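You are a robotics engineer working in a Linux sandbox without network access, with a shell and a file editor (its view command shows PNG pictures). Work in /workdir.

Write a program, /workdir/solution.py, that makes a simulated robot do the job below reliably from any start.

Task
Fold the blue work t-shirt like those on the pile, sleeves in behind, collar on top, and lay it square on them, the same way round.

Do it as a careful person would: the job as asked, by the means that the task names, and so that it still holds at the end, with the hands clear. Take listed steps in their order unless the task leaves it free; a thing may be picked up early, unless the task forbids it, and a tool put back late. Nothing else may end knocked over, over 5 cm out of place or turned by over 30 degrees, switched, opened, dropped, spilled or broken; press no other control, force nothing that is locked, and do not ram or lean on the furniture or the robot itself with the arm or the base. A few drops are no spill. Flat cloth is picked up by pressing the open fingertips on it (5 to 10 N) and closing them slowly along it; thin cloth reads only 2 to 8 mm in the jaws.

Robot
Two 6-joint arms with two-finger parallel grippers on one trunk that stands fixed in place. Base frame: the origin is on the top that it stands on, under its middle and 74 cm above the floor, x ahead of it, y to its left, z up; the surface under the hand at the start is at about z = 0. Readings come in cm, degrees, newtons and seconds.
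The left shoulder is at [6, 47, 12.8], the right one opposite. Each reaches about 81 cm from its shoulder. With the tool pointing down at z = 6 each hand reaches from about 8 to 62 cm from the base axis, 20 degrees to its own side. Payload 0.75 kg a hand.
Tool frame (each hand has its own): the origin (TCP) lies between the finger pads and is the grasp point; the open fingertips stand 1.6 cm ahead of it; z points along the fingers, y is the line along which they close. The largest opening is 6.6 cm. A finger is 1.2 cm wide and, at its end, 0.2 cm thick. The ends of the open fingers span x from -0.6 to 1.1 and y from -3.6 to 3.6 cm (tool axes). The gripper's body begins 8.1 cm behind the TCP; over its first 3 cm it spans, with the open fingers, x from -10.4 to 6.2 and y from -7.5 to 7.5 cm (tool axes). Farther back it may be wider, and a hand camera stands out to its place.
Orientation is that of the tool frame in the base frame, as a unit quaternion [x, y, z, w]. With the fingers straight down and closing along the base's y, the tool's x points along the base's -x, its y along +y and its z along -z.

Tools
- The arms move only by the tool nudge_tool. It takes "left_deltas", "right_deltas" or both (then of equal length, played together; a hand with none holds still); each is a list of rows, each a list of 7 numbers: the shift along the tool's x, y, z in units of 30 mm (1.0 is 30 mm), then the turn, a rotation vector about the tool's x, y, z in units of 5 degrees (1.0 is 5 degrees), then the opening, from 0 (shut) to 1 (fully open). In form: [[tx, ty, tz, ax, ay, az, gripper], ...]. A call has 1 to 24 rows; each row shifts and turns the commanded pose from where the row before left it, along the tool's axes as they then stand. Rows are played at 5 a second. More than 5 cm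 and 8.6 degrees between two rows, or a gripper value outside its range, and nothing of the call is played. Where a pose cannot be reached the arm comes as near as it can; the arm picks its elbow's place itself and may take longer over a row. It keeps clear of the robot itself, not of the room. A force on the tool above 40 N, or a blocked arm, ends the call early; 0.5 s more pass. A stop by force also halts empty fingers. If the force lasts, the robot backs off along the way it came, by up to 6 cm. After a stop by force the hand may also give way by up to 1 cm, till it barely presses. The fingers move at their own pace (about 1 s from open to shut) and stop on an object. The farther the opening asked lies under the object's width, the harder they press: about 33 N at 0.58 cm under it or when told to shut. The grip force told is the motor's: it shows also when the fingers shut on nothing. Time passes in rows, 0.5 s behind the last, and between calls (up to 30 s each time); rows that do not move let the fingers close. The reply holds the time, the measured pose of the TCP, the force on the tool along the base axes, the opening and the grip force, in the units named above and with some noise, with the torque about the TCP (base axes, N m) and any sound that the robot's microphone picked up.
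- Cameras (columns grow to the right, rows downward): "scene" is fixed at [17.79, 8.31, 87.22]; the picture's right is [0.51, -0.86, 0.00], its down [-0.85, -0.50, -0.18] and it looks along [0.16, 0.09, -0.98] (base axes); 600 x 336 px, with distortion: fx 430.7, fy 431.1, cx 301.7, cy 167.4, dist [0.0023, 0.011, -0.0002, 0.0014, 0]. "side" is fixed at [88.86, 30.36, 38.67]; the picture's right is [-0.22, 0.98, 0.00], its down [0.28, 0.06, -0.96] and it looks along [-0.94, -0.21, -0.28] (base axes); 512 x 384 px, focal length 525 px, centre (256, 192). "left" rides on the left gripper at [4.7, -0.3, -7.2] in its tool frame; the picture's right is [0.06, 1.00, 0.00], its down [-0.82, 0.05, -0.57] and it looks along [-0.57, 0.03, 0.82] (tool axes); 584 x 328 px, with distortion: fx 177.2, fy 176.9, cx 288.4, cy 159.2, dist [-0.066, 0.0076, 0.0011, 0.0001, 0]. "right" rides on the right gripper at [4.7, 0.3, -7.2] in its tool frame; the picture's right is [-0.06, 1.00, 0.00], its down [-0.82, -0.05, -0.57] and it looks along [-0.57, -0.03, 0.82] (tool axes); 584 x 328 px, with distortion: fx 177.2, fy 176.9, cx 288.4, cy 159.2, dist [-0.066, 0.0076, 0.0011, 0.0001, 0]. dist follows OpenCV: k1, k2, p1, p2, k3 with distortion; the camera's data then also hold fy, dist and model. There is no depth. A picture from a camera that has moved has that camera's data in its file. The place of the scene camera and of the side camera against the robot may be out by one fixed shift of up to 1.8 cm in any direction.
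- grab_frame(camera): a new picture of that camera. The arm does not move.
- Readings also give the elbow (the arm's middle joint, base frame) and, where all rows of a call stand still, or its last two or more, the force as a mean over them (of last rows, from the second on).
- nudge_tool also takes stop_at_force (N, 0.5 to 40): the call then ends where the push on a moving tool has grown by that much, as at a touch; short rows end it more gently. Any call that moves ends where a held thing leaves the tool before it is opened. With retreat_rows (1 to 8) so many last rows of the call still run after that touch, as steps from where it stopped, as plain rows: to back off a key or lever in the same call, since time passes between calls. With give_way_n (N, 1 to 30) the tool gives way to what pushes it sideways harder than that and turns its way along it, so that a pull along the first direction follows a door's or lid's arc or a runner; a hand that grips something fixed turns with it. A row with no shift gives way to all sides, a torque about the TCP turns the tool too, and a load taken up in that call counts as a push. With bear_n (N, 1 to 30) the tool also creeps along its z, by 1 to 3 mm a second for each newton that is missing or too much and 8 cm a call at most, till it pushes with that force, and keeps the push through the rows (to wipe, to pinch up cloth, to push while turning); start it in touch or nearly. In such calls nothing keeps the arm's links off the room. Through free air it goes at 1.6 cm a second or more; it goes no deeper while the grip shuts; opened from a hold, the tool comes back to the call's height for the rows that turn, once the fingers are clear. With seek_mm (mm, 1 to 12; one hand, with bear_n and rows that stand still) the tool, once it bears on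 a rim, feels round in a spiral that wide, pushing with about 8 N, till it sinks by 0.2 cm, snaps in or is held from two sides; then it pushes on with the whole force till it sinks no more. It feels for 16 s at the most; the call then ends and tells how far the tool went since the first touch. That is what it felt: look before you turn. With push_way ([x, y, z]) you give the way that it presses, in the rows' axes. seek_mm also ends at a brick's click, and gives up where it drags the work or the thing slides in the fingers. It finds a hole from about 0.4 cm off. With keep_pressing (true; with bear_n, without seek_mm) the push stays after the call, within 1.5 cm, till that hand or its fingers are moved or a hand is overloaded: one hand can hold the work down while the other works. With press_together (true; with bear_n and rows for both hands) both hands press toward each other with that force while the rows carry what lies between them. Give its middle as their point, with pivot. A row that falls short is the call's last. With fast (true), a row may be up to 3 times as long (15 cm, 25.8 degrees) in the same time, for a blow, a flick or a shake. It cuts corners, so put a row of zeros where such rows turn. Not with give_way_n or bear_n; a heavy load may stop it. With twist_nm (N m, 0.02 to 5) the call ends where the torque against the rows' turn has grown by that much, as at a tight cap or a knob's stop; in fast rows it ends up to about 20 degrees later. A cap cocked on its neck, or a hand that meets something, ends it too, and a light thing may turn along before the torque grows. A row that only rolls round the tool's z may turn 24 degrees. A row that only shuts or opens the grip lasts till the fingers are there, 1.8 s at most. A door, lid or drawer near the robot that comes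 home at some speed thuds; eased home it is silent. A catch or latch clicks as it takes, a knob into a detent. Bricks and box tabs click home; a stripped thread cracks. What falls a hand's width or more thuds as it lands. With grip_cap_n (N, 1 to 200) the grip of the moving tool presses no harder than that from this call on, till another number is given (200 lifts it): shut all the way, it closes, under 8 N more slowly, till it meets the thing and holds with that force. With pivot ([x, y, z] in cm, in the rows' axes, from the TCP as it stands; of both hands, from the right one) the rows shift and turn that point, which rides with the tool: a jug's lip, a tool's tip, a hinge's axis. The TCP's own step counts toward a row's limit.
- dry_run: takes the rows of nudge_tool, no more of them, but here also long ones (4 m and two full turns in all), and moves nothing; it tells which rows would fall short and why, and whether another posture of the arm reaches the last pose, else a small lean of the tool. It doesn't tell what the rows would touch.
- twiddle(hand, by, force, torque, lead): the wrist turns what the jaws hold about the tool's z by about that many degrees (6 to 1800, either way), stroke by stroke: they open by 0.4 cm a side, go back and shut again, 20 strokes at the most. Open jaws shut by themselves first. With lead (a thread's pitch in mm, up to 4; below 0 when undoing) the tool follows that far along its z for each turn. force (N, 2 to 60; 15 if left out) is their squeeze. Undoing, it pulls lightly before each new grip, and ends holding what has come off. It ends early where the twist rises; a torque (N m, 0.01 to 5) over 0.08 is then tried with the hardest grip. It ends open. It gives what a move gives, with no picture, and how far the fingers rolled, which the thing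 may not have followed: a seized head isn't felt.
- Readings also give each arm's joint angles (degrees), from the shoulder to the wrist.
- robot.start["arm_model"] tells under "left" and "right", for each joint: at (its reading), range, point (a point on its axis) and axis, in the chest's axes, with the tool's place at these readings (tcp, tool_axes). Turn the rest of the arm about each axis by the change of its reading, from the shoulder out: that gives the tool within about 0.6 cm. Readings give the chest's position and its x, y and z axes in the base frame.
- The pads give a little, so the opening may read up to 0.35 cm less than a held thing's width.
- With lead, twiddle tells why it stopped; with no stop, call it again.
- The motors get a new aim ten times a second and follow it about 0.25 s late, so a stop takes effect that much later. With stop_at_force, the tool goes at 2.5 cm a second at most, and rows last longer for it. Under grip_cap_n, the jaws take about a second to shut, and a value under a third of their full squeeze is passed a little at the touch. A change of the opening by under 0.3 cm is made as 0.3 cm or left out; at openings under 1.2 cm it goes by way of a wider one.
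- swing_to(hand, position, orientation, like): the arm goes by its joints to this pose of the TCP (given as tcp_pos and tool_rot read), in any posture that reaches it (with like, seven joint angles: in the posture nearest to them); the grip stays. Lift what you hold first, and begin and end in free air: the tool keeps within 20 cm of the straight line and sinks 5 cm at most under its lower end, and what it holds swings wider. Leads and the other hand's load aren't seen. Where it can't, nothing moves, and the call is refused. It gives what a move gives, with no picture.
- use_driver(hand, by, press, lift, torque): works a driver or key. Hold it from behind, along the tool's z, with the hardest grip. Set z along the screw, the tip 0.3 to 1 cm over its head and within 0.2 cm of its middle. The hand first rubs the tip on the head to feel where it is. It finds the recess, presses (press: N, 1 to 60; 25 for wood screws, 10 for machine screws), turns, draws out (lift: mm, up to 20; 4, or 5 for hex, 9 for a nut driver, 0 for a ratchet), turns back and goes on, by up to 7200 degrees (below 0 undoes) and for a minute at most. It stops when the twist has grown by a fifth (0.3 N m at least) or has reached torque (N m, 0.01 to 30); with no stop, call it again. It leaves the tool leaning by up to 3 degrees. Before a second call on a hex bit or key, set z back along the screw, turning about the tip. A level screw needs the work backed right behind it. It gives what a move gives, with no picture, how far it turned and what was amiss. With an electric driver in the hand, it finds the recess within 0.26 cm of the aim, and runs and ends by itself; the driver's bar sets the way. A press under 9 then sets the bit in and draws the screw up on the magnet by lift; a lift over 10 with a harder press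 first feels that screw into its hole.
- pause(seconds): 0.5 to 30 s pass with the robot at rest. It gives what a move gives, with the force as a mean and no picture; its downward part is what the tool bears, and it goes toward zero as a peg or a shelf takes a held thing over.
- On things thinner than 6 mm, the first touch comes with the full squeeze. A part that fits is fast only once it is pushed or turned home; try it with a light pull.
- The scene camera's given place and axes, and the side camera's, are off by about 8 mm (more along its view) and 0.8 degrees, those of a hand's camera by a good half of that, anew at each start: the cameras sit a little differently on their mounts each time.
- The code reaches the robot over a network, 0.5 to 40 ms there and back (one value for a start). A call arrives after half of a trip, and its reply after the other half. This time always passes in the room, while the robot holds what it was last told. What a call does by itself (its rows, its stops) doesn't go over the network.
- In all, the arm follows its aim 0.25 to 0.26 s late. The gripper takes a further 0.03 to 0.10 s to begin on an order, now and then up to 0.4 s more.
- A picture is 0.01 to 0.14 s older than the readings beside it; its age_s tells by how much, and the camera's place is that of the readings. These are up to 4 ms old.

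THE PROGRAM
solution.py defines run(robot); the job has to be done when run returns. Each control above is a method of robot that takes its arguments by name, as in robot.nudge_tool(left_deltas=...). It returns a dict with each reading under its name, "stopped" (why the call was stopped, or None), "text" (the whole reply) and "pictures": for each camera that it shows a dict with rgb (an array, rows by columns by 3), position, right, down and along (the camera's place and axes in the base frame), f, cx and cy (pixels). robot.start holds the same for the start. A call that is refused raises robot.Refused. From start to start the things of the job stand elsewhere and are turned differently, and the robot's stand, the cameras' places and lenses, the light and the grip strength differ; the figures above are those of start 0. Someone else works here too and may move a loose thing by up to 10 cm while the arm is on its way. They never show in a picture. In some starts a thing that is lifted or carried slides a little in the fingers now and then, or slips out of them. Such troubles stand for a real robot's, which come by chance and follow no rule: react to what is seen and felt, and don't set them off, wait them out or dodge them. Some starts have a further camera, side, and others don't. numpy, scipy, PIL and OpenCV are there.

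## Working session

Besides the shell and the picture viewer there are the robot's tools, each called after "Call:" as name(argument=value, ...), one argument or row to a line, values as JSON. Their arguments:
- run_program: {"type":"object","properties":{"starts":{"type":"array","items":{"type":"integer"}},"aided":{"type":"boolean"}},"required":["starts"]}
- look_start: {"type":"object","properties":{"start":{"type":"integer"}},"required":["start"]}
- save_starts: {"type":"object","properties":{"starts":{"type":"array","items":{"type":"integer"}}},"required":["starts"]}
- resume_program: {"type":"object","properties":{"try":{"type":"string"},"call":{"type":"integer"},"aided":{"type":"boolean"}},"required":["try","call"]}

Start 0 reads:
time: 0.0
left_tcp_pos: [37.58, 35.75, 24.78]
left_tool_rot: [0.001, 1.0, 0.004, -0.006]
left_contact_force: [-0.2, -0.4, 0.0]
left_torque: [0.01, 0.02, 0.02]
left_opening: 6.6
left_grip_force: 0.1
left_joint angles: [19.7, -4.0, 0.0, 90.9, -0.1, 93.9, 19.5]
left_elbow: [9.59, 45.71, 43.1]
right_tcp_pos: [28.5, -4.83, 28.58]
right_tool_rot: [-0.002, 1.0, -0.007, -0.004]
right_contact_force: [0.5, -0.3, -0.3]
right_torque: [-0.04, 0.03, 0.02]
right_opening: 6.6
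right_grip_force: 0.1
right_joint angles: [61.9, 33.9, 0.0, 27.9, 0.1, 119.1, 61.7]
right_elbow: [16.19, -27.91, 34.42]
chest position: [-0.0, 0.02, 12.78]
chest axes: [[1.0, 0.0, 0.0], [0.0, 1.0, 0.0], [0.0, 0.0, 1.0]]
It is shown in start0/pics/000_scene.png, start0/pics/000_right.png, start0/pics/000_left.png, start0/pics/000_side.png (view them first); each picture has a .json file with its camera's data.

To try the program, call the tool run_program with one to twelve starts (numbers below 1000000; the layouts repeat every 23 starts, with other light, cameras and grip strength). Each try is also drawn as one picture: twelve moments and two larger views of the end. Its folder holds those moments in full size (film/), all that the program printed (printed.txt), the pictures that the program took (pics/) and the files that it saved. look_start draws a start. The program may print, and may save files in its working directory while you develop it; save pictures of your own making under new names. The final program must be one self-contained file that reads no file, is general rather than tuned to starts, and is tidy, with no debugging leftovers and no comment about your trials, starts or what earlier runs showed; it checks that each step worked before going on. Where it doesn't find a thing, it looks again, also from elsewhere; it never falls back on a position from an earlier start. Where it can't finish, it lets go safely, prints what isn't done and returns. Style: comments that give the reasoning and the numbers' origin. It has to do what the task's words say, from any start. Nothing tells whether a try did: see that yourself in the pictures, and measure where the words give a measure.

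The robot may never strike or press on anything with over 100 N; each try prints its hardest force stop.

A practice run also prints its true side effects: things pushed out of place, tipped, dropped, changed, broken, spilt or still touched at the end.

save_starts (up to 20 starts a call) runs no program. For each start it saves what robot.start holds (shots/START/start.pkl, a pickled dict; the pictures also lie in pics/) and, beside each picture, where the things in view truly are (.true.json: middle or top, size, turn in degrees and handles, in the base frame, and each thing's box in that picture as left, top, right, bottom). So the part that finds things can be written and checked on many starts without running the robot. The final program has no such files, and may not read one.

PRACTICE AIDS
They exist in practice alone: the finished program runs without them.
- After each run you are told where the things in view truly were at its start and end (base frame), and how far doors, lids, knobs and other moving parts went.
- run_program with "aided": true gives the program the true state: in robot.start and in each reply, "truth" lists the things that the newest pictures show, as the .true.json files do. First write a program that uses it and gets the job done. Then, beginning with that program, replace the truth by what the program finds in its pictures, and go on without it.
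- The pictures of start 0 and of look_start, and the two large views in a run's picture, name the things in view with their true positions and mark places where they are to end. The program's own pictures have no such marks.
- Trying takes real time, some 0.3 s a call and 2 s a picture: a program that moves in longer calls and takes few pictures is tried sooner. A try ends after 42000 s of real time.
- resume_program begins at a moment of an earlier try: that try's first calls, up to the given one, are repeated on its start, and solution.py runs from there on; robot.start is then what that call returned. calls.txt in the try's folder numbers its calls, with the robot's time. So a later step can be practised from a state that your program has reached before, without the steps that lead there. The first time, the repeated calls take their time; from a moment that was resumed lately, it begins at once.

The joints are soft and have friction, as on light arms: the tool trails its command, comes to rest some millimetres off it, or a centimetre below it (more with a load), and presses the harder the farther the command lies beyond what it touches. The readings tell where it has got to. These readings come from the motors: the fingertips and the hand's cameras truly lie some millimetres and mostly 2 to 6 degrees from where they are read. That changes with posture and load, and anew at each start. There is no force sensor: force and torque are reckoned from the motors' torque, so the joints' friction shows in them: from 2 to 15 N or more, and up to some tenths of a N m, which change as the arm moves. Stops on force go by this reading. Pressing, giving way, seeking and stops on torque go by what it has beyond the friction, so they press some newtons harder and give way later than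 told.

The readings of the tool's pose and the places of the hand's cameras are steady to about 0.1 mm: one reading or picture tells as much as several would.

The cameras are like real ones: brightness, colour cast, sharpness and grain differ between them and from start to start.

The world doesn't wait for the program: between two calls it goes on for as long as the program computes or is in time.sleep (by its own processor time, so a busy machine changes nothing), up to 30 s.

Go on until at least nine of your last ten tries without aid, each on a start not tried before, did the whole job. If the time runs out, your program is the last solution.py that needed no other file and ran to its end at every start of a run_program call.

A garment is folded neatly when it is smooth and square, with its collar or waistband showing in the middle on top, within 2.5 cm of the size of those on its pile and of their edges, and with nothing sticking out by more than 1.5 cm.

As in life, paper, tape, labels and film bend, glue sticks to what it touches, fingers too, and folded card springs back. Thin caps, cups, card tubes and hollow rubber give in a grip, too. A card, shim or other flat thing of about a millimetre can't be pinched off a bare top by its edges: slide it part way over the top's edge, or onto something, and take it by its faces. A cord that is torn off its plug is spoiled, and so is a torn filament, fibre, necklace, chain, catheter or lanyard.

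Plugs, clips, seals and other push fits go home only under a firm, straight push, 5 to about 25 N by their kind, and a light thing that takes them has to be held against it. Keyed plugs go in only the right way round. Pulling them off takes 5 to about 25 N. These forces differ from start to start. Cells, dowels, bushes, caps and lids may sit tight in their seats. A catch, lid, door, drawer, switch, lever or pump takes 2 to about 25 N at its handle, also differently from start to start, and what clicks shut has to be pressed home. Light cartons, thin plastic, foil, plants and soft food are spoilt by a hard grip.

```bash
cd /workdir; ls -laR . | head -50; nproc; free -g; python3 -V; pip list 2>/dev/null
```

```text
.:
total 16
drwxr-xr-x  4 agent agent 4096 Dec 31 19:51 .
drwxr-xr-x 22 root  root  4096 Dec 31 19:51 ..
drwxr-xr-x  2 agent agent 4096 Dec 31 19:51 pics
drwxr-xr-x  3 agent agent 4096 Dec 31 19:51 start0

./pics:
total 8
drwxr-xr-x 2 agent agent 4096 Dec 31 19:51 .
drwxr-xr-x 4 agent agent 4096 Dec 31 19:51 ..

./start0:
total 12
drwxr-xr-x 3 agent agent 4096 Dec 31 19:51 .
drwxr-xr-x 4 agent agent 4096 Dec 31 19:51 ..
drwxr-xr-x 2 agent agent 4096 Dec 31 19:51 pics

./start0/pics:
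total 960
drwxr-xr-x 2 agent agent   4096 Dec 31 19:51 .
drwxr-xr-x 3 agent agent   4096 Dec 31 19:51 ..
-rw-r--r-- 1 agent agent    268 Jan  1  1970 000_left.json
-rw-r--r-- 1 agent agent 262196 Jan  1  1970 000_left.png
-rw-r--r-- 1 agent agent    274 Jan  1  1970 000_right.json
-rw-r--r-- 1 agent agent 188266 Jan  1  1970 000_right.png
-rw-r--r-- 1 agent agent    270 Jan  1  1970 000_scene.json
-rw-r--r-- 1 agent agent 218521 Jan  1  1970 000_scene.png
-rw-r--r-- 1 agent agent    193 Jan  1  1970 000_side.json
-rw-r--r-- 1 agent agent 280028 Jan  1  1970 000_side.png
2
               total        used        free      shared  buff/cache   available
Mem:               3           0           3           0           0           3
Swap:              0           0           0
Python 3.13.15
```

View /workdir/start0/pics/000_scene.png

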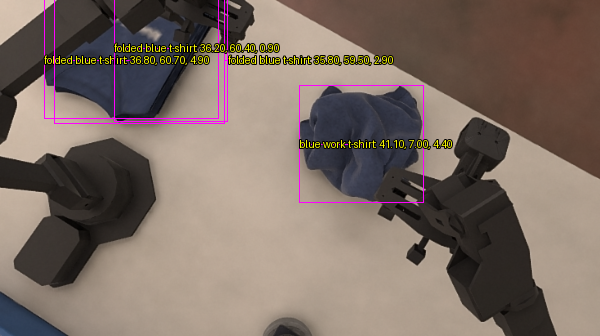

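View /workdir/start0/pics/000_side.png

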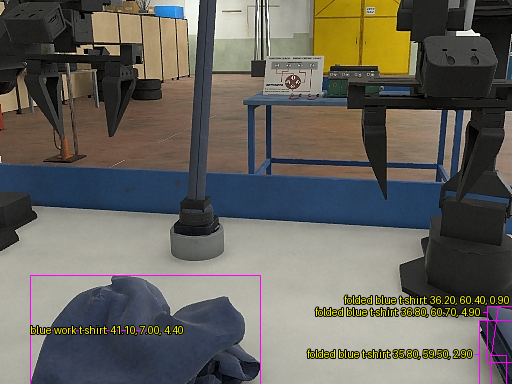

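View /workdir/start0/pics/000_left.png

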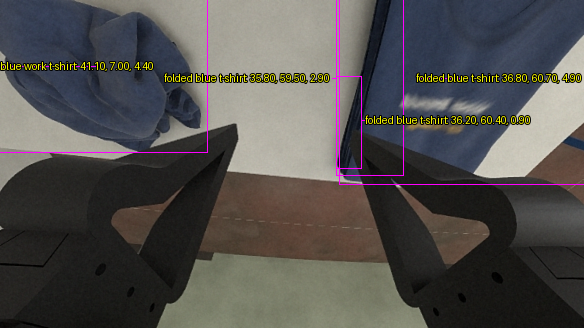

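View /workdir/start0/pics/000_right.png

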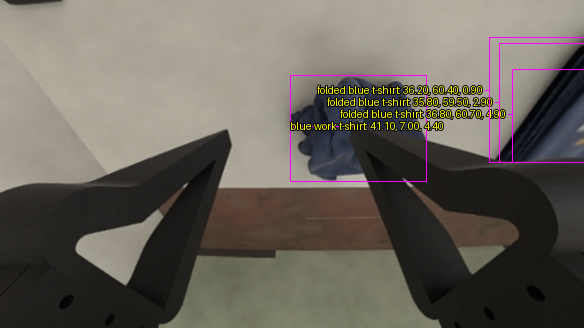

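Call:
save_starts(
  starts=[0,1,2,3,4,5,6,7,8,9,10,11],
)

```text
shots/0: start.pkl, pics/000_scene.true.json, pics/000_right.true.json, pics/000_left.true.json, pics/000_side.true.json
shots/1: start.pkl, pics/000_scene.true.json, pics/000_right.true.json, pics/000_left.true.json, pics/000_side.true.json
shots/2: start.pkl, pics/000_scene.true.json, pics/000_right.true.json, pics/000_left.true.json, pics/000_side.true.json
shots/3: start.pkl, pics/000_scene.true.json, pics/000_right.true.json, pics/000_left.true.json, pics/000_side.true.json
shots/4: start.pkl, pics/000_scene.true.json, pics/000_right.true.json, pics/000_left.true.json, pics/000_side.true.json
shots/5: start.pkl, pics/000_scene.true.json, pics/000_right.true.json, pics/000_left.true.json, pics/000_side.true.json
shots/6: start.pkl, pics/000_scene.true.json, pics/000_right.true.json, pics/000_left.true.json, pics/000_side.true.json
shots/7: start.pkl, pics/000_scene.true.json, pics/000_right.true.json, pics/000_left.true.json, pics/000_side.true.json
shots/8: start.pkl, pics/000_scene.true.json, pics/000_right.true.json, pics/000_left.true.json, pics/000_side.true.json
shots/9: start.pkl, pics/000_scene.true.json, pics/000_right.true.json, pics/000_left.true.json, pics/000_side.true.json
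shots/10: start.pkl, pics/000_scene.true.json, pics/000_right.true.json, pics/000_left.true.json, pics/000_side.true.json
shots/11: start.pkl, pics/000_scene.true.json, pics/000_right.true.json, pics/000_left.true.json, pics/000_side.true.json
```

```bash
cd /workdir; cat start0/pics/*.json; python3 -c "
import numpy, scipy, cv2, PIL; print(numpy.__version__, scipy.__version__, cv2.__version__, PIL.__version__)"; python3 -c "import matplotlib" ; python3 -c "import numba"; which gcc g++ cc clang; python3 -c "help('modules')" | tail -80
```

```text
{"position": [32.82, 35.47, 32.0], "right": [-0.059, 0.9982, 0.0064], "down": [0.8235, 0.045, 0.5655], "along": [0.5642, 0.0387, -0.8247], "f": 177.2, "cx": 288.4, "cy": 159.2, "fy": 176.9, "dist": [-0.066, 0.0076, 0.0011, 0.0001, 0], "model": "radial", "age_s": 0.03}{"position": [23.79, -4.52, 35.86], "right": [0.0551, 0.9983, -0.0151], "down": [0.8211, -0.0367, 0.5697], "along": [0.5682, -0.0438, -0.8217], "f": 177.2, "cx": 288.4, "cy": 159.2, "fy": 176.9, "dist": [-0.066, 0.0076, 0.0011, 0.0001, 0], "model": "radial", "age_s": 0.044}{"position": [17.79, 8.31, 87.22], "right": [0.5082, -0.8613, 0.0], "down": [-0.8467, -0.4996, -0.1829], "along": [0.1575, 0.093, -0.9831], "f": 430.7, "cx": 301.7, "cy": 167.4, "fy": 431.1, "dist": [0.0023, 0.011, -0.0002, 0.0014, 0], "model": "radial", "age_s": 0.076}{"position": [88.86, 30.36, 38.67], "right": [-0.2153, 0.9766, 0.0], "down": [0.2768, 0.061, -0.959], "along": [-0.9365, -0.2064, -0.2835], "f": 525.2, "cx": 256.0, "cy": 192.0, "age_s": 0.058}2.3.5 1.16.1 4.12.0 12.3.0
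__future__          _string             fileinput           resource
__hello__           _strptime           fnmatch             rlcompleter
__phello__          _struct             fractions           robot_link
_abc                _suggestions        fsspec              runpy
_aix_support        _symtable           ftplib              sched
_android_support    _sysconfig          functools           scipy
_apple_support      _sysconfigdata__linux_x86_64-linux-gnu gc                  secrets
_ast                _testbuffer         genericpath         select
_asyncio            _testcapi           getopt              selectors
_bisect             _testclinic         getpass             shelve
_blake2             _testclinic_limited gettext             shlex
_bz2                _testexternalinspection glfw                shutil
_codecs             _testimportmultiple glob                signal
_codecs_cn          _testinternalcapi   graphlib            site
_codecs_hk          _testlimitedcapi    grp                 smtplib
_codecs_iso2022     _testmultiphase     gzip                socket
_codecs_jp          _testsinglephase    hashlib             socketserver
_codecs_kr          _thread             heapq               sqlite3
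_codecs_tw          _threading_local    hmac                sre_compile
_collections        _tokenize           html                sre_constants
_collections_abc    _tracemalloc        http                sre_parse
_colorize           _typing             idlelib             ssl
_compat_pickle      _uuid               imaplib             stat
_compression        _warnings           importlib           statistics
_contextvars        _weakref            importlib_resources string
_csv                _weakrefset         inspect             stringprep
_ctypes             _xxtestfuzz         io                  struct
_ctypes_test        _zoneinfo           ipaddress           subprocess
_curses             abc                 itertools           symtable
_curses_panel       absl                json                sys
_datetime           antigravity         keyword             sysconfig
_dbm                argparse            linecache           syslog
_decimal            array               locale              tabnanny
_elementtree        ast                 logging             tarfile
_functools          asyncio             lzma                tempfile
_gdbm               atexit              mailbox             termios
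_hashlib            base64              marshal             test
_heapq              bdb                 math                textwrap
_imp                binascii            mimetypes           this
_interpchannels     bisect              mmap                threading
_interpqueues       builtins            modulefinder        time
_interpreters       bz2                 mujoco              timeit
_io                 cProfile            multiprocessing     tkinter
_ios_support        calendar            netrc               token
_json               cmath               ntpath              tokenize
_locale             cmd                 nturl2path          tomllib
_lsprof             code                numbers             trace
_lzma               codecs              numpy               traceback
_markupbase         codeop              opcode              tracemalloc
_md5                collections         operator            tty
_multibytecodec     colorsys            optparse            turtle
_multiprocessing    compileall          os                  turtledemo
_opcode             concurrent          pathlib             types
_opcode_metadata    configparser        pdb                 typing
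_operator           contextlib          pickle              typing_extensions
_osx_support        contextvars         pickletools         unicodedata
_pickle             copy                pkgutil             unittest
_posixshmem         copyreg             platform            urllib
_posixsubprocess    csv                 plistlib            uuid
_py_abc             ctypes              poplib              venv
_pydatetime         curses              posix               warnings
_pydecimal          cv2                 posixpath           wave
_pyio               dataclasses         pprint              weakref
_pylong             datetime            profile             webbrowser
_pyrepl             dbm                 pstats              wsgiref
_queue              decimal             pty                 xml
_random             difflib             pwd                 xmlrpc
_sha1               dis                 py_compile          xxlimited
_sha2               doctest             pyclbr              xxlimited_35
_sha3               email               pydoc               xxsubtype
_signal             encodings           pydoc_data          zipapp
_sitebuiltins       ensurepip           pyexpat             zipfile
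_socket             enum                queue               zipimport
_sqlite3            errno               quopri              zipp
_sre                etils               random              zlib
_ssl                faulthandler        re                  zoneinfo

Enter any module name to get more help.  Or, type "modules spam" to search
for modules whose name or summary contain the string "spam".
Traceback (most recent call last):
  File "<string>", line 1, in <module>
    import matplotlib
ModuleNotFoundError: No module named 'matplotlib'
Traceback (most recent call last):
  File "<string>", line 1, in <module>
    import numba
ModuleNotFoundError: No module named 'numba'
which: no gcc in (/usr/local/sbin:/usr/local/bin:/usr/sbin:/usr/bin:/sbin:/bin)
which: no g++ in (/usr/local/sbin:/usr/local/bin:/usr/sbin:/usr/bin:/sbin:/bin)
which: no cc in (/usr/local/sbin:/usr/local/bin:/usr/sbin:/usr/bin:/sbin:/bin)
which: no clang in (/usr/local/sbin:/usr/local/bin:/usr/sbin:/usr/bin:/sbin:/bin)
```

Call:
save_starts(
  starts=[12,13,14,15,16,17,18,19,20,21,22],
)

```text
shots/12: start.pkl, pics/000_scene.true.json, pics/000_right.true.json, pics/000_left.true.json, pics/000_side.true.json
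shots/13: start.pkl, pics/000_scene.true.json, pics/000_right.true.json, pics/000_left.true.json, pics/000_side.true.json
shots/14: start.pkl, pics/000_scene.true.json, pics/000_right.true.json, pics/000_left.true.json, pics/000_side.true.json
shots/15: start.pkl, pics/000_scene.true.json, pics/000_right.true.json, pics/000_left.true.json, pics/000_side.true.json
shots/16: start.pkl, pics/000_scene.true.json, pics/000_right.true.json, pics/000_left.true.json, pics/000_side.true.json
shots/17: start.pkl, pics/000_scene.true.json, pics/000_right.true.json, pics/000_left.true.json, pics/000_side.true.json
shots/18: start.pkl, pics/000_scene.true.json, pics/000_right.true.json, pics/000_left.true.json, pics/000_side.true.json
shots/19: start.pkl, pics/000_scene.true.json, pics/000_right.true.json, pics/000_left.true.json, pics/000_side.true.json
shots/20: start.pkl, pics/000_scene.true.json, pics/000_right.true.json, pics/000_left.true.json, pics/000_side.true.json
shots/21: start.pkl, pics/000_scene.true.json, pics/000_right.true.json, pics/000_left.true.json, pics/000_side.true.json
shots/22: start.pkl, pics/000_scene.true.json, pics/000_right.true.json, pics/000_left.true.json, pics/000_side.true.json
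```

```bash
cd /workdir; ls shots/0 shots/0/pics; cat shots/0/pics/000_scene.true.json; echo; python3 -c "
import pickle
s=pickle.load(open('shots/0/start.pkl','rb'))
for k,v in s.items():
    if k=='pictures':
        for c,p in v.items(): print(c,{a:(b.shape if hasattr(b,'shape') else b) for a,b in p.items()})
    else: print(k,':',v)
"; python3 -c "import mujoco; print(mujoco.__version__)"
```

```text
shots/0:
pics
start.pkl

shots/0/pics:
000_left.json
000_left.png
000_left.true.json
000_right.json
000_right.png
000_right.true.json
000_scene.json
000_scene.png
000_scene.true.json
000_side.json
000_side.png
000_side.true.json
{"time_s": 0.0, "things": [{"name": "blue work t-shirt", "centre": [41.1, 7.0, 4.4], "corners": [[30.9, 13.9, 3.5], [37.7, -5.2, 0.9], [56.1, 4.4, 0.7], [48.7, 18.9, 0.8]], "top_z": 11.7, "own_corners": [[38.7, 0.5, 0.1], [48.7, 18.9, 0.8], [49.0, 8.7, 0.1], [46.2, 5.9, 0.1]], "lies_open": 0.14, "neck": [50.9, 9.6, 0.1], "box": [299, 85, 423, 202]}, {"name": "folded blue t-shirt", "centre": [36.8, 60.7, 4.9], "size": [28.6, 37.2, 2.0], "yaw": 93.0, "tilt": 0, "foot_top_z": [3.9, 5.9], "box": [44, -3, 218, 118]}, {"name": "folded blue t-shirt", "centre": [35.8, 59.5, 2.9], "size": [28.6, 37.2, 2.0], "yaw": 94.0, "tilt": 0, "foot_top_z": [1.6, 4.1], "box": [54, -3, 224, 123]}, {"name": "folded blue t-shirt", "centre": [36.2, 60.4, 0.9], "size": [28.6, 37.2, 2.0], "yaw": 92.0, "tilt": 0, "foot_top_z": [-0.4, 2.2], "box": [114, -3, 227, 121]}]}
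stopped : None
text : time: 0.0
left_tcp_pos: [37.58, 35.75, 24.78]
left_tool_rot: [0.001, 1.0, 0.004, -0.006]
left_contact_force: [-0.2, -0.4, 0.0]
left_torque: [0.01, 0.02, 0.02]
left_opening: 6.6
left_grip_force: 0.1
left_joint angles: [19.7, -4.0, 0.0, 90.9, -0.1, 93.9, 19.5]
left_elbow: [9.59, 45.71, 43.1]
right_tcp_pos: [28.5, -4.83, 28.58]
right_tool_rot: [-0.002, 1.0, -0.007, -0.004]
right_contact_force: [0.5, -0.3, -0.3]
right_torque: [-0.04, 0.03, 0.02]
right_opening: 6.6
right_grip_force: 0.1
right_joint angles: [61.9, 33.9, 0.0, 27.9, 0.1, 119.1, 61.7]
right_elbow: [16.19, -27.91, 34.42]
chest position: [-0.0, 0.02, 12.78]
chest axes: [[1.0, 0.0, 0.0], [0.0, 1.0, 0.0], [0.0, 0.0, 1.0]]
time : 0.0
left_tcp_pos : [37.58, 35.75, 24.78]
left_tool_rot : [0.001, 1.0, 0.004, -0.006]
left_contact_force : [-0.2, -0.4, 0.0]
left_torque : [0.01, 0.02, 0.02]
left_opening : 6.6
left_grip_force : 0.1
left_joint angles : [19.7, -4.0, 0.0, 90.9, -0.1, 93.9, 19.5]
left_elbow : [9.59, 45.71, 43.1]
right_tcp_pos : [28.5, -4.83, 28.58]
right_tool_rot : [-0.002, 1.0, -0.007, -0.004]
right_contact_force : [0.5, -0.3, -0.3]
right_torque : [-0.04, 0.03, 0.02]
right_opening : 6.6
right_grip_force : 0.1
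right_joint angles : [61.9, 33.9, 0.0, 27.9, 0.1, 119.1, 61.7]
right_elbow : [16.19, -27.91, 34.42]
chest position : [-0.0, 0.02, 12.78]
chest axes : [[1.0, 0.0, 0.0], [0.0, 1.0, 0.0], [0.0, 0.0, 1.0]]
scene {'position': (3,), 'right': (3,), 'down': (3,), 'along': (3,), 'f': 430.7, 'cx': 301.7, 'cy': 167.4, 'fy': 431.1, 'dist': (5,), 'model': 'radial', 'age_s': 0.076, 'rgb': (336, 600, 3)}
right {'position': (3,), 'right': (3,), 'down': (3,), 'along': (3,), 'f': 177.2, 'cx': 288.4, 'cy': 159.2, 'fy': 176.9, 'dist': (5,), 'model': 'radial', 'age_s': 0.044, 'rgb': (328, 584, 3)}
left {'position': (3,), 'right': (3,), 'down': (3,), 'along': (3,), 'f': 177.2, 'cx': 288.4, 'cy': 159.2, 'fy': 176.9, 'dist': (5,), 'model': 'radial', 'age_s': 0.03, 'rgb': (328, 584, 3)}
side {'position': (3,), 'right': (3,), 'down': (3,), 'along': (3,), 'f': 525.2, 'cx': 256.0, 'cy': 192.0, 'age_s': 0.058, 'rgb': (384, 512, 3)}
arm_model : {'left': {'at': [19.67, -3.97, 0.0, 90.86, -0.1, 93.95, 19.51], 'range': [[-175.0, 175.0], [-104.0, 70.0], [0.0, 0.0], [2.0, 178.0], [-175.0, 175.0], [-105.0, 126.0], [-175.0, 175.0]], 'point': [[6.0, 47.0, -4.8], [6.0, 47.0, 0.0], [6.0, 47.0, 0.0], [9.64, 45.7, 30.34], [28.44, 38.98, 31.43], [37.84, 35.62, 31.97], [37.71, 35.69, 21.5]], 'axis': [[0.0, 0.0, -1.0], [0.3366, 0.9417, 0.0], [0.0, 0.0, 0.0], [0.3366, 0.9417, 0.0], [-0.9403, 0.3361, -0.0544], [0.3365, 0.9417, 0.0018], [0.0131, -0.0066, 0.9999]], 'slides': [False, False, False, False, False, False, False], 'tcp': [37.59, 35.75, 12.0], 'tool_axes': [[-0.9999, 0.0019, 0.0123], [0.002, 1.0, 0.0066], [-0.0123, 0.0066, -0.9999]]}, 'right': {'at': [61.91, 33.92, 0.0, 27.89, 0.05, 119.14, 61.68], 'range': [[-175.0, 175.0], [-104.0, 70.0], [0.0, 0.0], [2.0, 178.0], [-175.0, 175.0], [-105.0, 126.0], [-175.0,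 175.0]], 'point': [[6.0, -47.0, -4.8], [6.0, -47.0, 0.0], [6.0, -47.0, 0.0], [16.21, -27.87, 21.57], [24.51, -12.32, 31.02], [28.66, -4.54, 35.75], [28.57, -4.69, 25.27]], 'axis': [[0.0, 0.0, 1.0], [-0.8822, 0.4709, 0.0], [0.0, 0.0, 0.0], [-0.8822, 0.4709, 0.0], [0.415, 0.7776, 0.4724], [-0.8824, 0.4705, 0.0008], [-0.0085, -0.0142, -0.9999]], 'slides': [False, False, False, False, False, False, False], 'tcp': [28.5, -4.83, 15.78], 'tool_axes': [[-1.0, -0.0036, 0.0077], [-0.0037, 0.9999, -0.0142], [-0.0077, -0.0142, -0.9999]]}}
3.10.0
```

```bash
cd /workdir; mkdir -p tools out; cat > tools/ov.py <<'E'
import pickle, json, numpy as np, cv2
ims=[]
for i in range(23):
    s=pickle.load(open(f'shots/{i}/start.pkl','rb'))
    p=s['pictures']['scene']
    t=json.load(open(f'shots/{i}/pics/000_scene.true.json'))['things']
    print(i,list(s['pictures']),p['rgb'].shape,np.round(p['position'],1),np.round(p['right'],2),np.round(p['along'],2),p['f'], s['left_tcp_pos'],s['right_tcp_pos'], s['arm_model']['left']['point'][1],s['arm_model']['right']['point'][1], s['chest position'])
    for th in t:
        print('    ',{k:v for k,v in th.items() if k not in('box','corners','own_corners')})
    im=p['rgb'][:,:,::-1].copy(); cv2.putText(im,str(i),(5,25),0,0.9,(0,255,255),2)
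    ims.append(cv2.resize(im,(600,336)))
ims.append(ims[0]*0)
for k in range(2):
    cv2.imwrite(f'out/ov{k}.png',np.vstack([np.hstack(ims[k*12+r*3:k*12+r*3+3]) for r in range(4)]))
E
python3 tools/ov.py
```

```text
0 ['scene', 'right', 'left', 'side'] (336, 600, 3) [17.8  8.3 87.2] [ 0.51 -0.86  0.  ] [ 0.16  0.09 -0.98] 430.7 [37.58, 35.75, 24.78] [28.5, -4.83, 28.58] [6.0, 47.0, 0.0] [6.0, -47.0, 0.0] [-0.0, 0.02, 12.78]
     {'name': 'blue work t-shirt', 'centre': [41.1, 7.0, 4.4], 'top_z': 11.7, 'lies_open': 0.14, 'neck': [50.9, 9.6, 0.1]}
     {'name': 'folded blue t-shirt', 'centre': [36.8, 60.7, 4.9], 'size': [28.6, 37.2, 2.0], 'yaw': 93.0, 'tilt': 0, 'foot_top_z': [3.9, 5.9]}
     {'name': 'folded blue t-shirt', 'centre': [35.8, 59.5, 2.9], 'size': [28.6, 37.2, 2.0], 'yaw': 94.0, 'tilt': 0, 'foot_top_z': [1.6, 4.1]}
     {'name': 'folded blue t-shirt', 'centre': [36.2, 60.4, 0.9], 'size': [28.6, 37.2, 2.0], 'yaw': 92.0, 'tilt': 0, 'foot_top_z': [-0.4, 2.2]}
1 ['scene', 'right', 'left', 'side'] (336, 600, 3) [  9.7  -2.7 108.5] [ 0.2  -0.98  0.  ] [ 0.21  0.04 -0.98] 439.8 [30.09, 47.02, 32.48] [33.44, -40.69, 33.35] [6.0, 47.0, 0.0] [6.0, -47.0, 0.0] [-0.0, -0.0, 12.82]
     {'name': 'blue work t-shirt', 'centre': [34.8, -17.4, 4.4], 'top_z': 11.7, 'lies_open': 0.14, 'neck': [41.3, -9.6, 0.1]}
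     {'name': 'folded blue t-shirt', 'centre': [33.1, 23.7, 4.9], 'size': [28.6, 37.2, 2.0], 'yaw': 82.0, 'tilt': 0, 'foot_top_z': [3.9, 5.9]}
     {'name': 'folded blue t-shirt', 'centre': [31.9, 23.9, 2.9], 'size': [28.6, 37.2, 2.0], 'yaw': 84.0, 'tilt': 0, 'foot_top_z': [1.6, 4.1]}
     {'name': 'folded blue t-shirt', 'centre': [32.6, 24.4, 0.9], 'size': [28.6, 37.2, 2.0], 'yaw': 81.0, 'tilt': 0, 'foot_top_z': [-0.4, 2.2]}
2 ['scene', 'right', 'left', 'side'] (336, 600, 3) [ -3.7 -11.3 108.2] [ 0.2  -0.98  0.  ] [ 0.34  0.07 -0.94] 447.9 [38.55, 41.62, 29.61] [39.55, -46.98, 20.31] [6.0, 47.0, 0.0] [6.0, -47.0, 0.0] [0.01, 0.01, 12.8]
     {'name': 'blue work t-shirt', 'centre': [21.3, 22.8, 4.4], 'top_z': 11.7, 'lies_open': 0.14, 'neck': [11.5, 20.5, 0.1]}
     {'name': 'folded blue t-shirt', 'centre': [30.1, -15.1, 4.9], 'size': [28.6, 37.2, 2.0], 'yaw': -106.0, 'tilt': 0, 'foot_top_z': [3.9, 5.9]}
     {'name': 'folded blue t-shirt', 'centre': [31.2, -14.7, 2.9], 'size': [28.6, 37.2, 2.0], 'yaw': -105.0, 'tilt': 0, 'foot_top_z': [1.6, 4.1]}
     {'name': 'folded blue t-shirt', 'centre': [30.5, -14.8, 0.9], 'size': [28.6, 37.2, 2.0], 'yaw': -108.0, 'tilt': 0, 'foot_top_z': [-0.4, 2.2]}
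3 ['scene', 'right', 'left', 'side'] (336, 600, 3) [  9.9 -12.9 110.6] [-0.02 -1.    0.  ] [ 0.08 -0.   -1.  ] 447.9 [28.69, 38.48, 32.12] [39.53, -47.04, 20.31] [6.0, 47.0, 0.0] [6.0, -47.0, 0.0] [-0.0, 0.0, 12.79]
     {'name': 'blue work t-shirt', 'centre': [23.5, 16.2, 4.4], 'top_z': 11.7, 'lies_open': 0.14, 'neck': [14.2, 12.4, 0.1]}
     {'name': 'folded blue t-shirt', 'centre': [31.0, -23.1, 4.9], 'size': [28.6, 37.2, 2.0], 'yaw': -101.0, 'tilt': 0, 'foot_top_z': [3.9, 5.9]}
     {'name': 'folded blue t-shirt', 'centre': [32.1, -23.2, 2.9], 'size': [28.6, 37.2, 2.0], 'yaw': -100.0, 'tilt': 0, 'foot_top_z': [1.6, 4.1]}
     {'name': 'folded blue t-shirt', 'centre': [31.4, -23.4, 0.9], 'size': [28.6, 37.2, 2.0], 'yaw': -102.0, 'tilt': 0, 'foot_top_z': [-0.4, 2.2]}
4 ['scene', 'right', 'left', 'side'] (336, 600, 3) [ 7.5 -3.  84.5] [ 0.11 -0.99  0.  ] [ 0.31  0.03 -0.95] 447.9 [31.31, 16.31, 24.74] [31.93, -14.99, 27.48] [6.0, 47.0, 0.0] [6.0, -47.0, 0.0] [-0.02, 0.01, 12.82]
     {'name': 'blue work t-shirt', 'centre': [40.3, 4.9, 4.4], 'top_z': 11.7, 'lies_open': 0.14, 'neck': [48.0, 11.4, 0.1]}
     {'name': 'folded blue t-shirt', 'centre': [37.0, 54.0, 4.9], 'size': [28.6, 37.2, 2.0], 'yaw': 95.0, 'tilt': 0, 'foot_top_z': [3.9, 5.9]}
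     {'name': 'folded blue t-shirt', 'centre': [36.0, 52.6, 2.9], 'size': [28.6, 37.2, 2.0], 'yaw': 96.0, 'tilt': 0, 'foot_top_z': [1.6, 4.1]}
5 ['scene', 'right', 'left', 'side'] (336, 600, 3) [  2.8  12.2 102.3] [-0.24 -0.97  0.  ] [ 0.36 -0.09 -0.93] 447.9 [39.57, 46.94, 20.34] [26.98, -31.98, 36.11] [6.0, 47.0, 0.0] [6.0, -47.0, 0.0] [0.0, 0.0, 12.81]
     {'name': 'blue work t-shirt', 'centre': [39.6, -20.9, 4.4], 'top_z': 11.7, 'lies_open': 0.14, 'neck': [49.1, -17.6, 0.1]}
     {'name': 'folded blue t-shirt', 'centre': [31.1, 20.2, 4.9], 'size': [28.6, 37.2, 2.0], 'yaw': 78.0, 'tilt': 0, 'foot_top_z': [3.9, 5.9]}
     {'name': 'folded blue t-shirt', 'centre': [30.0, 20.1, 2.9], 'size': [28.6, 37.2, 2.0], 'yaw': 79.0, 'tilt': 0, 'foot_top_z': [1.6, 4.1]}
     {'name': 'folded blue t-shirt', 'centre': [30.7, 20.3, 0.9], 'size': [28.6, 37.2, 2.0], 'yaw': 76.0, 'tilt': 0, 'foot_top_z': [-0.4, 2.2]}
6 ['scene', 'right', 'left', 'side'] (336, 600, 3) [ -0.6 -23.1 101.2] [ 0.28 -0.96  0.  ] [ 0.38  0.11 -0.92] 447.9 [25.86, 32.85, 37.0] [39.57, -46.95, 20.34] [6.0, 47.0, 0.0] [6.0, -47.0, 0.0] [-0.01, -0.01, 12.8]
     {'name': 'blue work t-shirt', 'centre': [27.3, 21.1, 4.4], 'top_z': 11.7, 'lies_open': 0.14, 'neck': [37.3, 22.1, 0.1]}
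7 ['scene', 'right', 'left', 'side'] (336, 600, 3) [ 4.7 -2.3 83.4] [-0.13 -0.99  0.  ] [ 0.36 -0.05 -0.93] 447.9 [28.09, 6.6, 26.89] [30.35, -18.06, 24.8] [6.0, 47.0, 0.0] [6.0, -47.0, 0.0] [-0.0, 0.01, 12.8]
     {'name': 'blue work t-shirt', 'centre': [35.7, -14.6, 4.4], 'top_z': 11.7, 'lies_open': 0.14, 'neck': [42.7, -7.3, 0.1]}
     {'name': 'folded blue t-shirt', 'centre': [35.5, 34.5, 4.9], 'size': [28.6, 37.2, 2.0], 'yaw': 102.0, 'tilt': 0, 'foot_top_z': [3.9, 5.9]}
     {'name': 'folded blue t-shirt', 'centre': [34.7, 33.7, 2.9], 'size': [28.6, 37.2, 2.0], 'yaw': 103.0, 'tilt': 0, 'foot_top_z': [1.6, 4.1]}
     {'name': 'folded blue t-shirt', 'centre': [35.1, 34.1, 0.9], 'size': [28.6, 37.2, 2.0], 'yaw': 100.0, 'tilt': 0, 'foot_top_z': [-0.4, 2.2]}
8 ['scene', 'right', 'left', 'side'] (336, 600, 3) [ -5.1   7.4 108.9] [-0.14 -0.99  0.  ] [ 0.37 -0.05 -0.93] 447.9 [30.06, 47.01, 32.54] [33.94, -46.12, 33.05] [6.0, 47.0, 0.0] [6.0, -47.0, 0.0] [0.0, -0.0, 12.8]
     {'name': 'blue work t-shirt', 'centre': [28.5, -20.9, 4.4], 'top_z': 11.7, 'lies_open': 0.14, 'neck': [37.9, -17.4, 0.1]}
     {'name': 'folded blue t-shirt', 'centre': [28.7, 15.9, 4.9], 'size': [28.6, 37.2, 2.0], 'yaw': 82.0, 'tilt': 0, 'foot_top_z': [3.9, 5.9]}
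     {'name': 'folded blue t-shirt', 'centre': [27.5, 16.1, 2.9], 'size': [28.6, 37.2, 2.0], 'yaw': 83.0, 'tilt': 0, 'foot_top_z': [1.6, 4.1]}
     {'name': 'folded blue t-shirt', 'centre': [28.2, 16.6, 0.9], 'size': [28.6, 37.2, 2.0], 'yaw': 81.0, 'tilt': 0, 'foot_top_z': [-0.4, 2.2]}
9 ['scene', 'right', 'left', 'side'] (336, 600, 3) [ 20.7   1.9 105.4] [-0.96 -0.26  0.  ] [ 0.06 -0.21 -0.98] 447.9 [30.03, 47.06, 32.49] [26.18, -32.66, 32.96] [6.0, 47.0, 0.0] [6.0, -47.0, 0.0] [0.01, -0.0, 12.8]
     {'name': 'blue work t-shirt', 'centre': [36.6, -12.4, 4.4], 'top_z': 11.7, 'lies_open': 0.14, 'neck': [44.7, -6.3, 0.1]}
     {'name': 'folded blue t-shirt', 'centre': [30.0, 20.6, 4.9], 'size': [28.6, 37.2, 2.0], 'yaw': 73.0, 'tilt': 0, 'foot_top_z': [3.9, 5.9]}
     {'name': 'folded blue t-shirt', 'centre': [28.9, 20.1, 2.9], 'size': [28.6, 37.2, 2.0], 'yaw': 74.0, 'tilt': 0, 'foot_top_z': [1.6, 4.1]}
     {'name': 'folded blue t-shirt', 'centre': [29.7, 20.3, 0.9], 'size': [28.6, 37.2, 2.0], 'yaw': 72.0, 'tilt': 0, 'foot_top_z': [-0.4, 2.2]}
10 ['scene', 'right', 'left', 'side'] (336, 600, 3) [  4.3 -20.  102.5] [-0.16 -0.99  0.  ] [ 0.27 -0.04 -0.96] 447.9 [30.06, 47.07, 32.54] [28.82, -39.17, 33.51] [6.0, 47.0, 0.0] [6.0, -47.0, 0.0] [0.01, 0.0, 12.8]
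     {'name': 'blue work t-shirt', 'centre': [39.1, -16.7, 4.4], 'top_z': 11.7, 'lies_open': 0.14, 'neck': [48.6, -13.3, 0.1]}
     {'name': 'folded blue t-shirt', 'centre': [35.8, 28.4, 4.9], 'size': [28.6, 37.2, 2.0], 'yaw': 88.0, 'tilt': 0, 'foot_top_z': [3.9, 5.9]}
     {'name': 'folded blue t-shirt', 'centre': [34.5, 27.9, 2.9], 'size': [28.6, 37.2, 2.0], 'yaw': 89.0, 'tilt': 0, 'foot_top_z': [1.6, 4.1]}
     {'name': 'folded blue t-shirt', 'centre': [35.2, 28.8, 0.9], 'size': [28.6, 37.2, 2.0], 'yaw': 86.0, 'tilt': 0, 'foot_top_z': [-0.4, 2.2]}
11 ['scene', 'right', 'left', 'side'] (336, 600, 3) [  3.7   8.9 104.5] [-0.15 -0.99  0.  ] [ 0.32 -0.05 -0.95] 447.0 [30.02, 47.05, 31.41] [25.67, -37.22, 31.86] [6.0, 47.0, 0.0] [6.0, -47.0, 0.0] [-0.01, -0.0, 12.8]
     {'name': 'blue work t-shirt', 'centre': [38.2, -12.9, 4.4], 'top_z': 11.7, 'lies_open': 0.13, 'neck': [45.5, -5.9, 0.1]}
     {'name': 'folded blue t-shirt', 'centre': [28.6, 17.7, 4.9], 'size': [28.6, 37.2, 2.0], 'yaw': 85.0, 'tilt': 0, 'foot_top_z': [3.9, 5.9]}
     {'name': 'folded blue t-shirt', 'centre': [27.4, 17.6, 2.9], 'size': [28.6, 37.2, 2.0], 'yaw': 86.0, 'tilt': 0, 'foot_top_z': [1.6, 4.1]}
     {'name': 'folded blue t-shirt', 'centre': [28.1, 18.5, 0.9], 'size': [28.6, 37.2, 2.0], 'yaw': 83.0, 'tilt': 0, 'foot_top_z': [-0.4, 2.2]}
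12 ['scene', 'right', 'left', 'side'] (336, 600, 3) [  1.8  -2.9 109.6] [ 0.23 -0.97  0.  ] [ 0.19  0.05 -0.98] 438.5 [27.89, 41.3, 37.45] [39.55, -46.99, 20.33] [6.0, 47.0, 0.0] [6.0, -47.0, 0.0] [0.0, -0.01, 12.8]
     {'name': 'blue work t-shirt', 'centre': [24.9, 26.9, 4.4], 'top_z': 11.7, 'lies_open': 0.13, 'neck': [18.2, 19.4, 0.1]}
     {'name': 'folded blue t-shirt', 'centre': [27.1, -13.5, 4.9], 'size': [28.6, 37.2, 2.0], 'yaw': -92.0, 'tilt': 0, 'foot_top_z': [3.9, 5.9]}
     {'name': 'folded blue t-shirt', 'centre': [28.4, -13.0, 2.9], 'size': [28.6, 37.2, 2.0], 'yaw': -91.0, 'tilt': 0, 'foot_top_z': [1.6, 4.1]}
     {'name': 'folded blue t-shirt', 'centre': [27.8, -13.9, 0.9], 'size': [28.6, 37.2, 2.0], 'yaw': -94.0, 'tilt': 0, 'foot_top_z': [-0.4, 2.2]}
13 ['scene', 'right', 'left', 'side'] (336, 600, 3) [-14.4  -5.9 141.6] [ 0.1 -1.   0. ] [ 0.33  0.03 -0.94] 447.9 [30.08, 47.08, 32.52] [34.72, -48.95, 33.23] [6.0, 47.0, 0.0] [6.0, -47.0, 0.0] [-0.0, -0.0, 12.78]
     {'name': 'blue work t-shirt', 'centre': [40.6, -16.0, 4.4], 'top_z': 11.7, 'lies_open': 0.14, 'neck': [47.8, -8.9, 0.1]}
     {'name': 'folded blue t-shirt', 'centre': [34.8, 21.8, 4.9], 'size': [28.6, 37.2, 2.0], 'yaw': 102.0, 'tilt': 0, 'foot_top_z': [3.9, 5.9]}
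     {'name': 'folded blue t-shirt', 'centre': [34.1, 21.0, 2.9], 'size': [28.6, 37.2, 2.0], 'yaw': 103.0, 'tilt': 0, 'foot_top_z': [1.6, 4.1]}
     {'name': 'folded blue t-shirt', 'centre': [34.4, 21.5, 0.9], 'size': [28.6, 37.2, 2.0], 'yaw': 101.0, 'tilt': 0, 'foot_top_z': [-0.4, 2.2]}
14 ['scene', 'right', 'left', 'side'] (336, 600, 3) [ 10.3  13.8 108.2] [-0.46 -0.89  0.  ] [ 0.22 -0.11 -0.97] 428.6 [30.77, 38.75, 31.76] [39.56, -47.0, 20.36] [6.0, 47.0, 0.0] [6.0, -47.0, 0.0] [0.01, 0.01, 12.82]
     {'name': 'blue work t-shirt', 'centre': [22.0, 23.3, 4.4], 'top_z': 11.7, 'lies_open': 0.14, 'neck': [13.0, 18.7, 0.1]}
     {'name': 'folded blue t-shirt', 'centre': [28.6, -18.3, 4.9], 'size': [28.6, 37.2, 2.0], 'yaw': -93.0, 'tilt': 0, 'foot_top_z': [3.9, 5.9]}
     {'name': 'folded blue t-shirt', 'centre': [29.8, -18.0, 2.9], 'size': [28.6, 37.2, 2.0], 'yaw': -92.0, 'tilt': 0, 'foot_top_z': [1.6, 4.1]}
     {'name': 'folded blue t-shirt', 'centre': [29.2, -18.9, 0.9], 'size': [28.6, 37.2, 2.0], 'yaw': -95.0, 'tilt': 0, 'foot_top_z': [-0.4, 2.2]}
15 ['scene', 'right', 'left', 'side'] (336, 600, 3) [ -1.  -13.2 106.1] [ 0.32 -0.95  0.  ] [ 0.37  0.13 -0.92] 447.9 [39.65, 46.97, 29.31] [29.13, -42.21, 29.86] [6.0, 47.0, 0.0] [6.0, -47.0, 0.0] [-0.02, 0.02, 12.8]
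     {'name': 'blue work t-shirt', 'centre': [36.2, -24.2, 4.4], 'top_z': 11.7, 'lies_open': 0.14, 'neck': [43.0, -16.8, 0.1]}
     {'name': 'folded blue t-shirt', 'centre': [30.6, 16.7, 4.9], 'size': [28.6, 37.2, 2.0], 'yaw': 99.0, 'tilt': 0, 'foot_top_z': [3.9, 5.9]}
     {'name': 'folded blue t-shirt', 'centre': [29.7, 15.5, 2.9], 'size': [28.6, 37.2, 2.0], 'yaw': 100.0, 'tilt': 0, 'foot_top_z': [1.6, 4.1]}
     {'name': 'folded blue t-shirt', 'centre': [30.1, 15.9, 0.9], 'size': [28.6, 37.2, 2.0], 'yaw': 97.0, 'tilt': 0, 'foot_top_z': [-0.4, 2.2]}
16 ['scene', 'right', 'left', 'side'] (336, 600, 3) [33.9 10.7 84.3] [-0.22  0.97  0.  ] [-0.18 -0.04 -0.98] 447.9 [31.17, 27.9, 30.58] [28.42, -5.15, 26.7] [6.0, 47.0, 0.0] [6.0, -47.0, 0.0] [-0.01, -0.0, 12.8]
     {'name': 'blue work t-shirt', 'centre': [35.9, 14.9, 4.4], 'top_z': 11.7, 'lies_open': 0.14, 'neck': [43.4, 21.6, 0.1]}
     {'name': 'folded blue t-shirt', 'centre': [36.4, 63.4, 4.9], 'size': [28.6, 37.2, 2.0], 'yaw': 89.0, 'tilt': 0, 'foot_top_z': [3.9, 5.9]}
     {'name': 'folded blue t-shirt', 'centre': [35.3, 62.7, 2.9], 'size': [28.6, 37.2, 2.0], 'yaw': 91.0, 'tilt': 0, 'foot_top_z': [1.6, 4.1]}
17 ['scene', 'right', 'left', 'side'] (336, 600, 3) [-19.4   8.8 135.8] [-0.09 -1.    0.  ] [ 0.41 -0.04 -0.91] 447.9 [39.7, 47.08, 30.79] [31.86, -38.6, 31.3] [6.0, 47.0, 0.0] [6.0, -47.0, 0.0] [-0.0, -0.01, 12.78]
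     {'name': 'blue work t-shirt', 'centre': [39.8, -12.8, 4.4], 'top_z': 11.7, 'lies_open': 0.14, 'neck': [49.4, -9.6, 0.1]}
     {'name': 'folded blue t-shirt', 'centre': [31.7, 23.7, 4.9], 'size': [28.6, 37.2, 2.0], 'yaw': 98.0, 'tilt': 0, 'foot_top_z': [3.9, 5.9]}
     {'name': 'folded blue t-shirt', 'centre': [30.9, 22.5, 2.9], 'size': [28.6, 37.2, 2.0], 'yaw': 99.0, 'tilt': 0, 'foot_top_z': [1.6, 4.1]}
     {'name': 'folded blue t-shirt', 'centre': [31.3, 22.9, 0.9], 'size': [28.6, 37.2, 2.0], 'yaw': 96.0, 'tilt': 0, 'foot_top_z': [-0.4, 2.2]}
18 ['scene', 'right', 'left', 'side'] (336, 600, 3) [  5.4  10.3 104.6] [-0.39 -0.92  0.  ] [ 0.26 -0.11 -0.96] 447.9 [26.6, 32.34, 35.38] [39.54, -46.98, 20.36] [6.0, 47.0, 0.0] [6.0, -47.0, 0.0] [-0.01, -0.0, 12.8]
     {'name': 'blue work t-shirt', 'centre': [23.9, 25.2, 4.4], 'top_z': 11.7, 'lies_open': 0.14, 'neck': [16.2, 18.7, 0.1]}
     {'name': 'folded blue t-shirt', 'centre': [24.9, -21.7, 4.9], 'size': [28.6, 37.2, 2.0], 'yaw': -94.0, 'tilt': 0, 'foot_top_z': [3.9, 5.9]}
     {'name': 'folded blue t-shirt', 'centre': [26.2, -21.5, 2.9], 'size': [28.6, 37.2, 2.0], 'yaw': -93.0, 'tilt': 0, 'foot_top_z': [1.6, 4.1]}
     {'name': 'folded blue t-shirt', 'centre': [25.6, -22.4, 0.9], 'size': [28.6, 37.2, 2.0], 'yaw': -95.0, 'tilt': 0, 'foot_top_z': [-0.4, 2.2]}
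19 ['scene', 'right', 'left', 'side'] (336, 600, 3) [ 12.1 -10.2 106.5] [-0.04 -1.    0.  ] [ 0.09 -0.   -1.  ] 447.9 [28.37, 30.82, 32.12] [39.54, -46.91, 20.33] [6.0, 47.0, 0.0] [6.0, -47.0, 0.0] [0.02, 0.01, 12.8]
     {'name': 'blue work t-shirt', 'centre': [23.8, 19.5, 4.4], 'top_z': 11.7, 'lies_open': 0.14, 'neck': [13.8, 18.6, 0.1]}
     {'name': 'folded blue t-shirt', 'centre': [27.6, -17.6, 4.9], 'size': [28.6, 37.2, 2.0], 'yaw': -92.0, 'tilt': 0, 'foot_top_z': [3.9, 5.9]}
     {'name': 'folded blue t-shirt', 'centre': [28.9, -17.0, 2.9], 'size': [28.6, 37.2, 2.0], 'yaw': -91.0, 'tilt': 0, 'foot_top_z': [1.6, 4.1]}
     {'name': 'folded blue t-shirt', 'centre': [28.3, -18.0, 0.9], 'size': [28.6, 37.2, 2.0], 'yaw': -93.0, 'tilt': 0, 'foot_top_z': [-0.4, 2.2]}
20 ['scene', 'right', 'left', 'side'] (336, 600, 3) [-17.3 -10.  133.5] [ 0.24 -0.97  0.  ] [ 0.41  0.1  -0.91] 447.9 [39.65, 46.95, 27.89] [34.54, -36.4, 28.43] [6.0, 47.0, 0.0] [6.0, -47.0, 0.0] [0.0, 0.0, 12.79]
     {'name': 'blue work t-shirt', 'centre': [32.1, -16.7, 4.4], 'top_z': 11.7, 'lies_open': 0.14, 'neck': [40.2, -10.7, 0.1]}
     {'name': 'folded blue t-shirt', 'centre': [30.9, 23.5, 4.9], 'size': [28.6, 37.2, 2.0], 'yaw': 102.0, 'tilt': 0, 'foot_top_z': [3.9, 5.9]}
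     {'name': 'folded blue t-shirt', 'centre': [30.1, 22.7, 2.9], 'size': [28.6, 37.2, 2.0], 'yaw': 103.0, 'tilt': 0, 'foot_top_z': [1.6, 4.1]}
     {'name': 'folded blue t-shirt', 'centre': [30.4, 23.2, 0.9], 'size': [28.6, 37.2, 2.0], 'yaw': 101.0, 'tilt': 0, 'foot_top_z': [-0.4, 2.2]}
21 ['scene', 'right', 'left', 'side'] (336, 600, 3) [ 9.9  5.1 83.2] [ 0.47 -0.88  0.  ] [ 0.25  0.14 -0.96] 447.9 [33.37, 25.15, 28.3] [28.59, -3.72, 24.56] [6.0, 47.0, 0.0] [6.0, -47.0, 0.0] [-0.0, 0.02, 12.79]
     {'name': 'blue work t-shirt', 'centre': [29.8, 10.6, 4.4], 'top_z': 11.7, 'lies_open': 0.14, 'neck': [39.6, 12.7, 0.1]}
     {'name': 'folded blue t-shirt', 'centre': [35.9, 62.8, 4.9], 'size': [28.6, 37.2, 2.0], 'yaw': 97.0, 'tilt': 0, 'foot_top_z': [3.9, 5.9]}
22 ['scene', 'right', 'left', 'side'] (336, 600, 3) [  7.1   1.8 106.3] [ 0.06 -1.    0.  ] [ 0.25  0.02 -0.97] 447.9 [39.69, 47.04, 29.51] [26.06, -36.96, 30.06] [6.0, 47.0, 0.0] [6.0, -47.0, 0.0] [-0.01, -0.01, 12.8]
     {'name': 'blue work t-shirt', 'centre': [34.6, -17.4, 4.4], 'top_z': 11.7, 'lies_open': 0.14, 'neck': [40.9, -9.5, 0.1]}
     {'name': 'folded blue t-shirt', 'centre': [33.9, 20.2, 4.9], 'size': [28.6, 37.2, 2.0], 'yaw': 77.0, 'tilt': 0, 'foot_top_z': [3.9, 5.9]}
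     {'name': 'folded blue t-shirt', 'centre': [32.7, 20.1, 2.9], 'size': [28.6, 37.2, 2.0], 'yaw': 78.0, 'tilt': 0, 'foot_top_z': [1.6, 4.1]}
     {'name': 'folded blue t-shirt', 'centre': [33.4, 20.3, 0.9], 'size': [28.6, 37.2, 2.0], 'yaw': 76.0, 'tilt': 0, 'foot_top_z': [-0.4, 2.2]}
```

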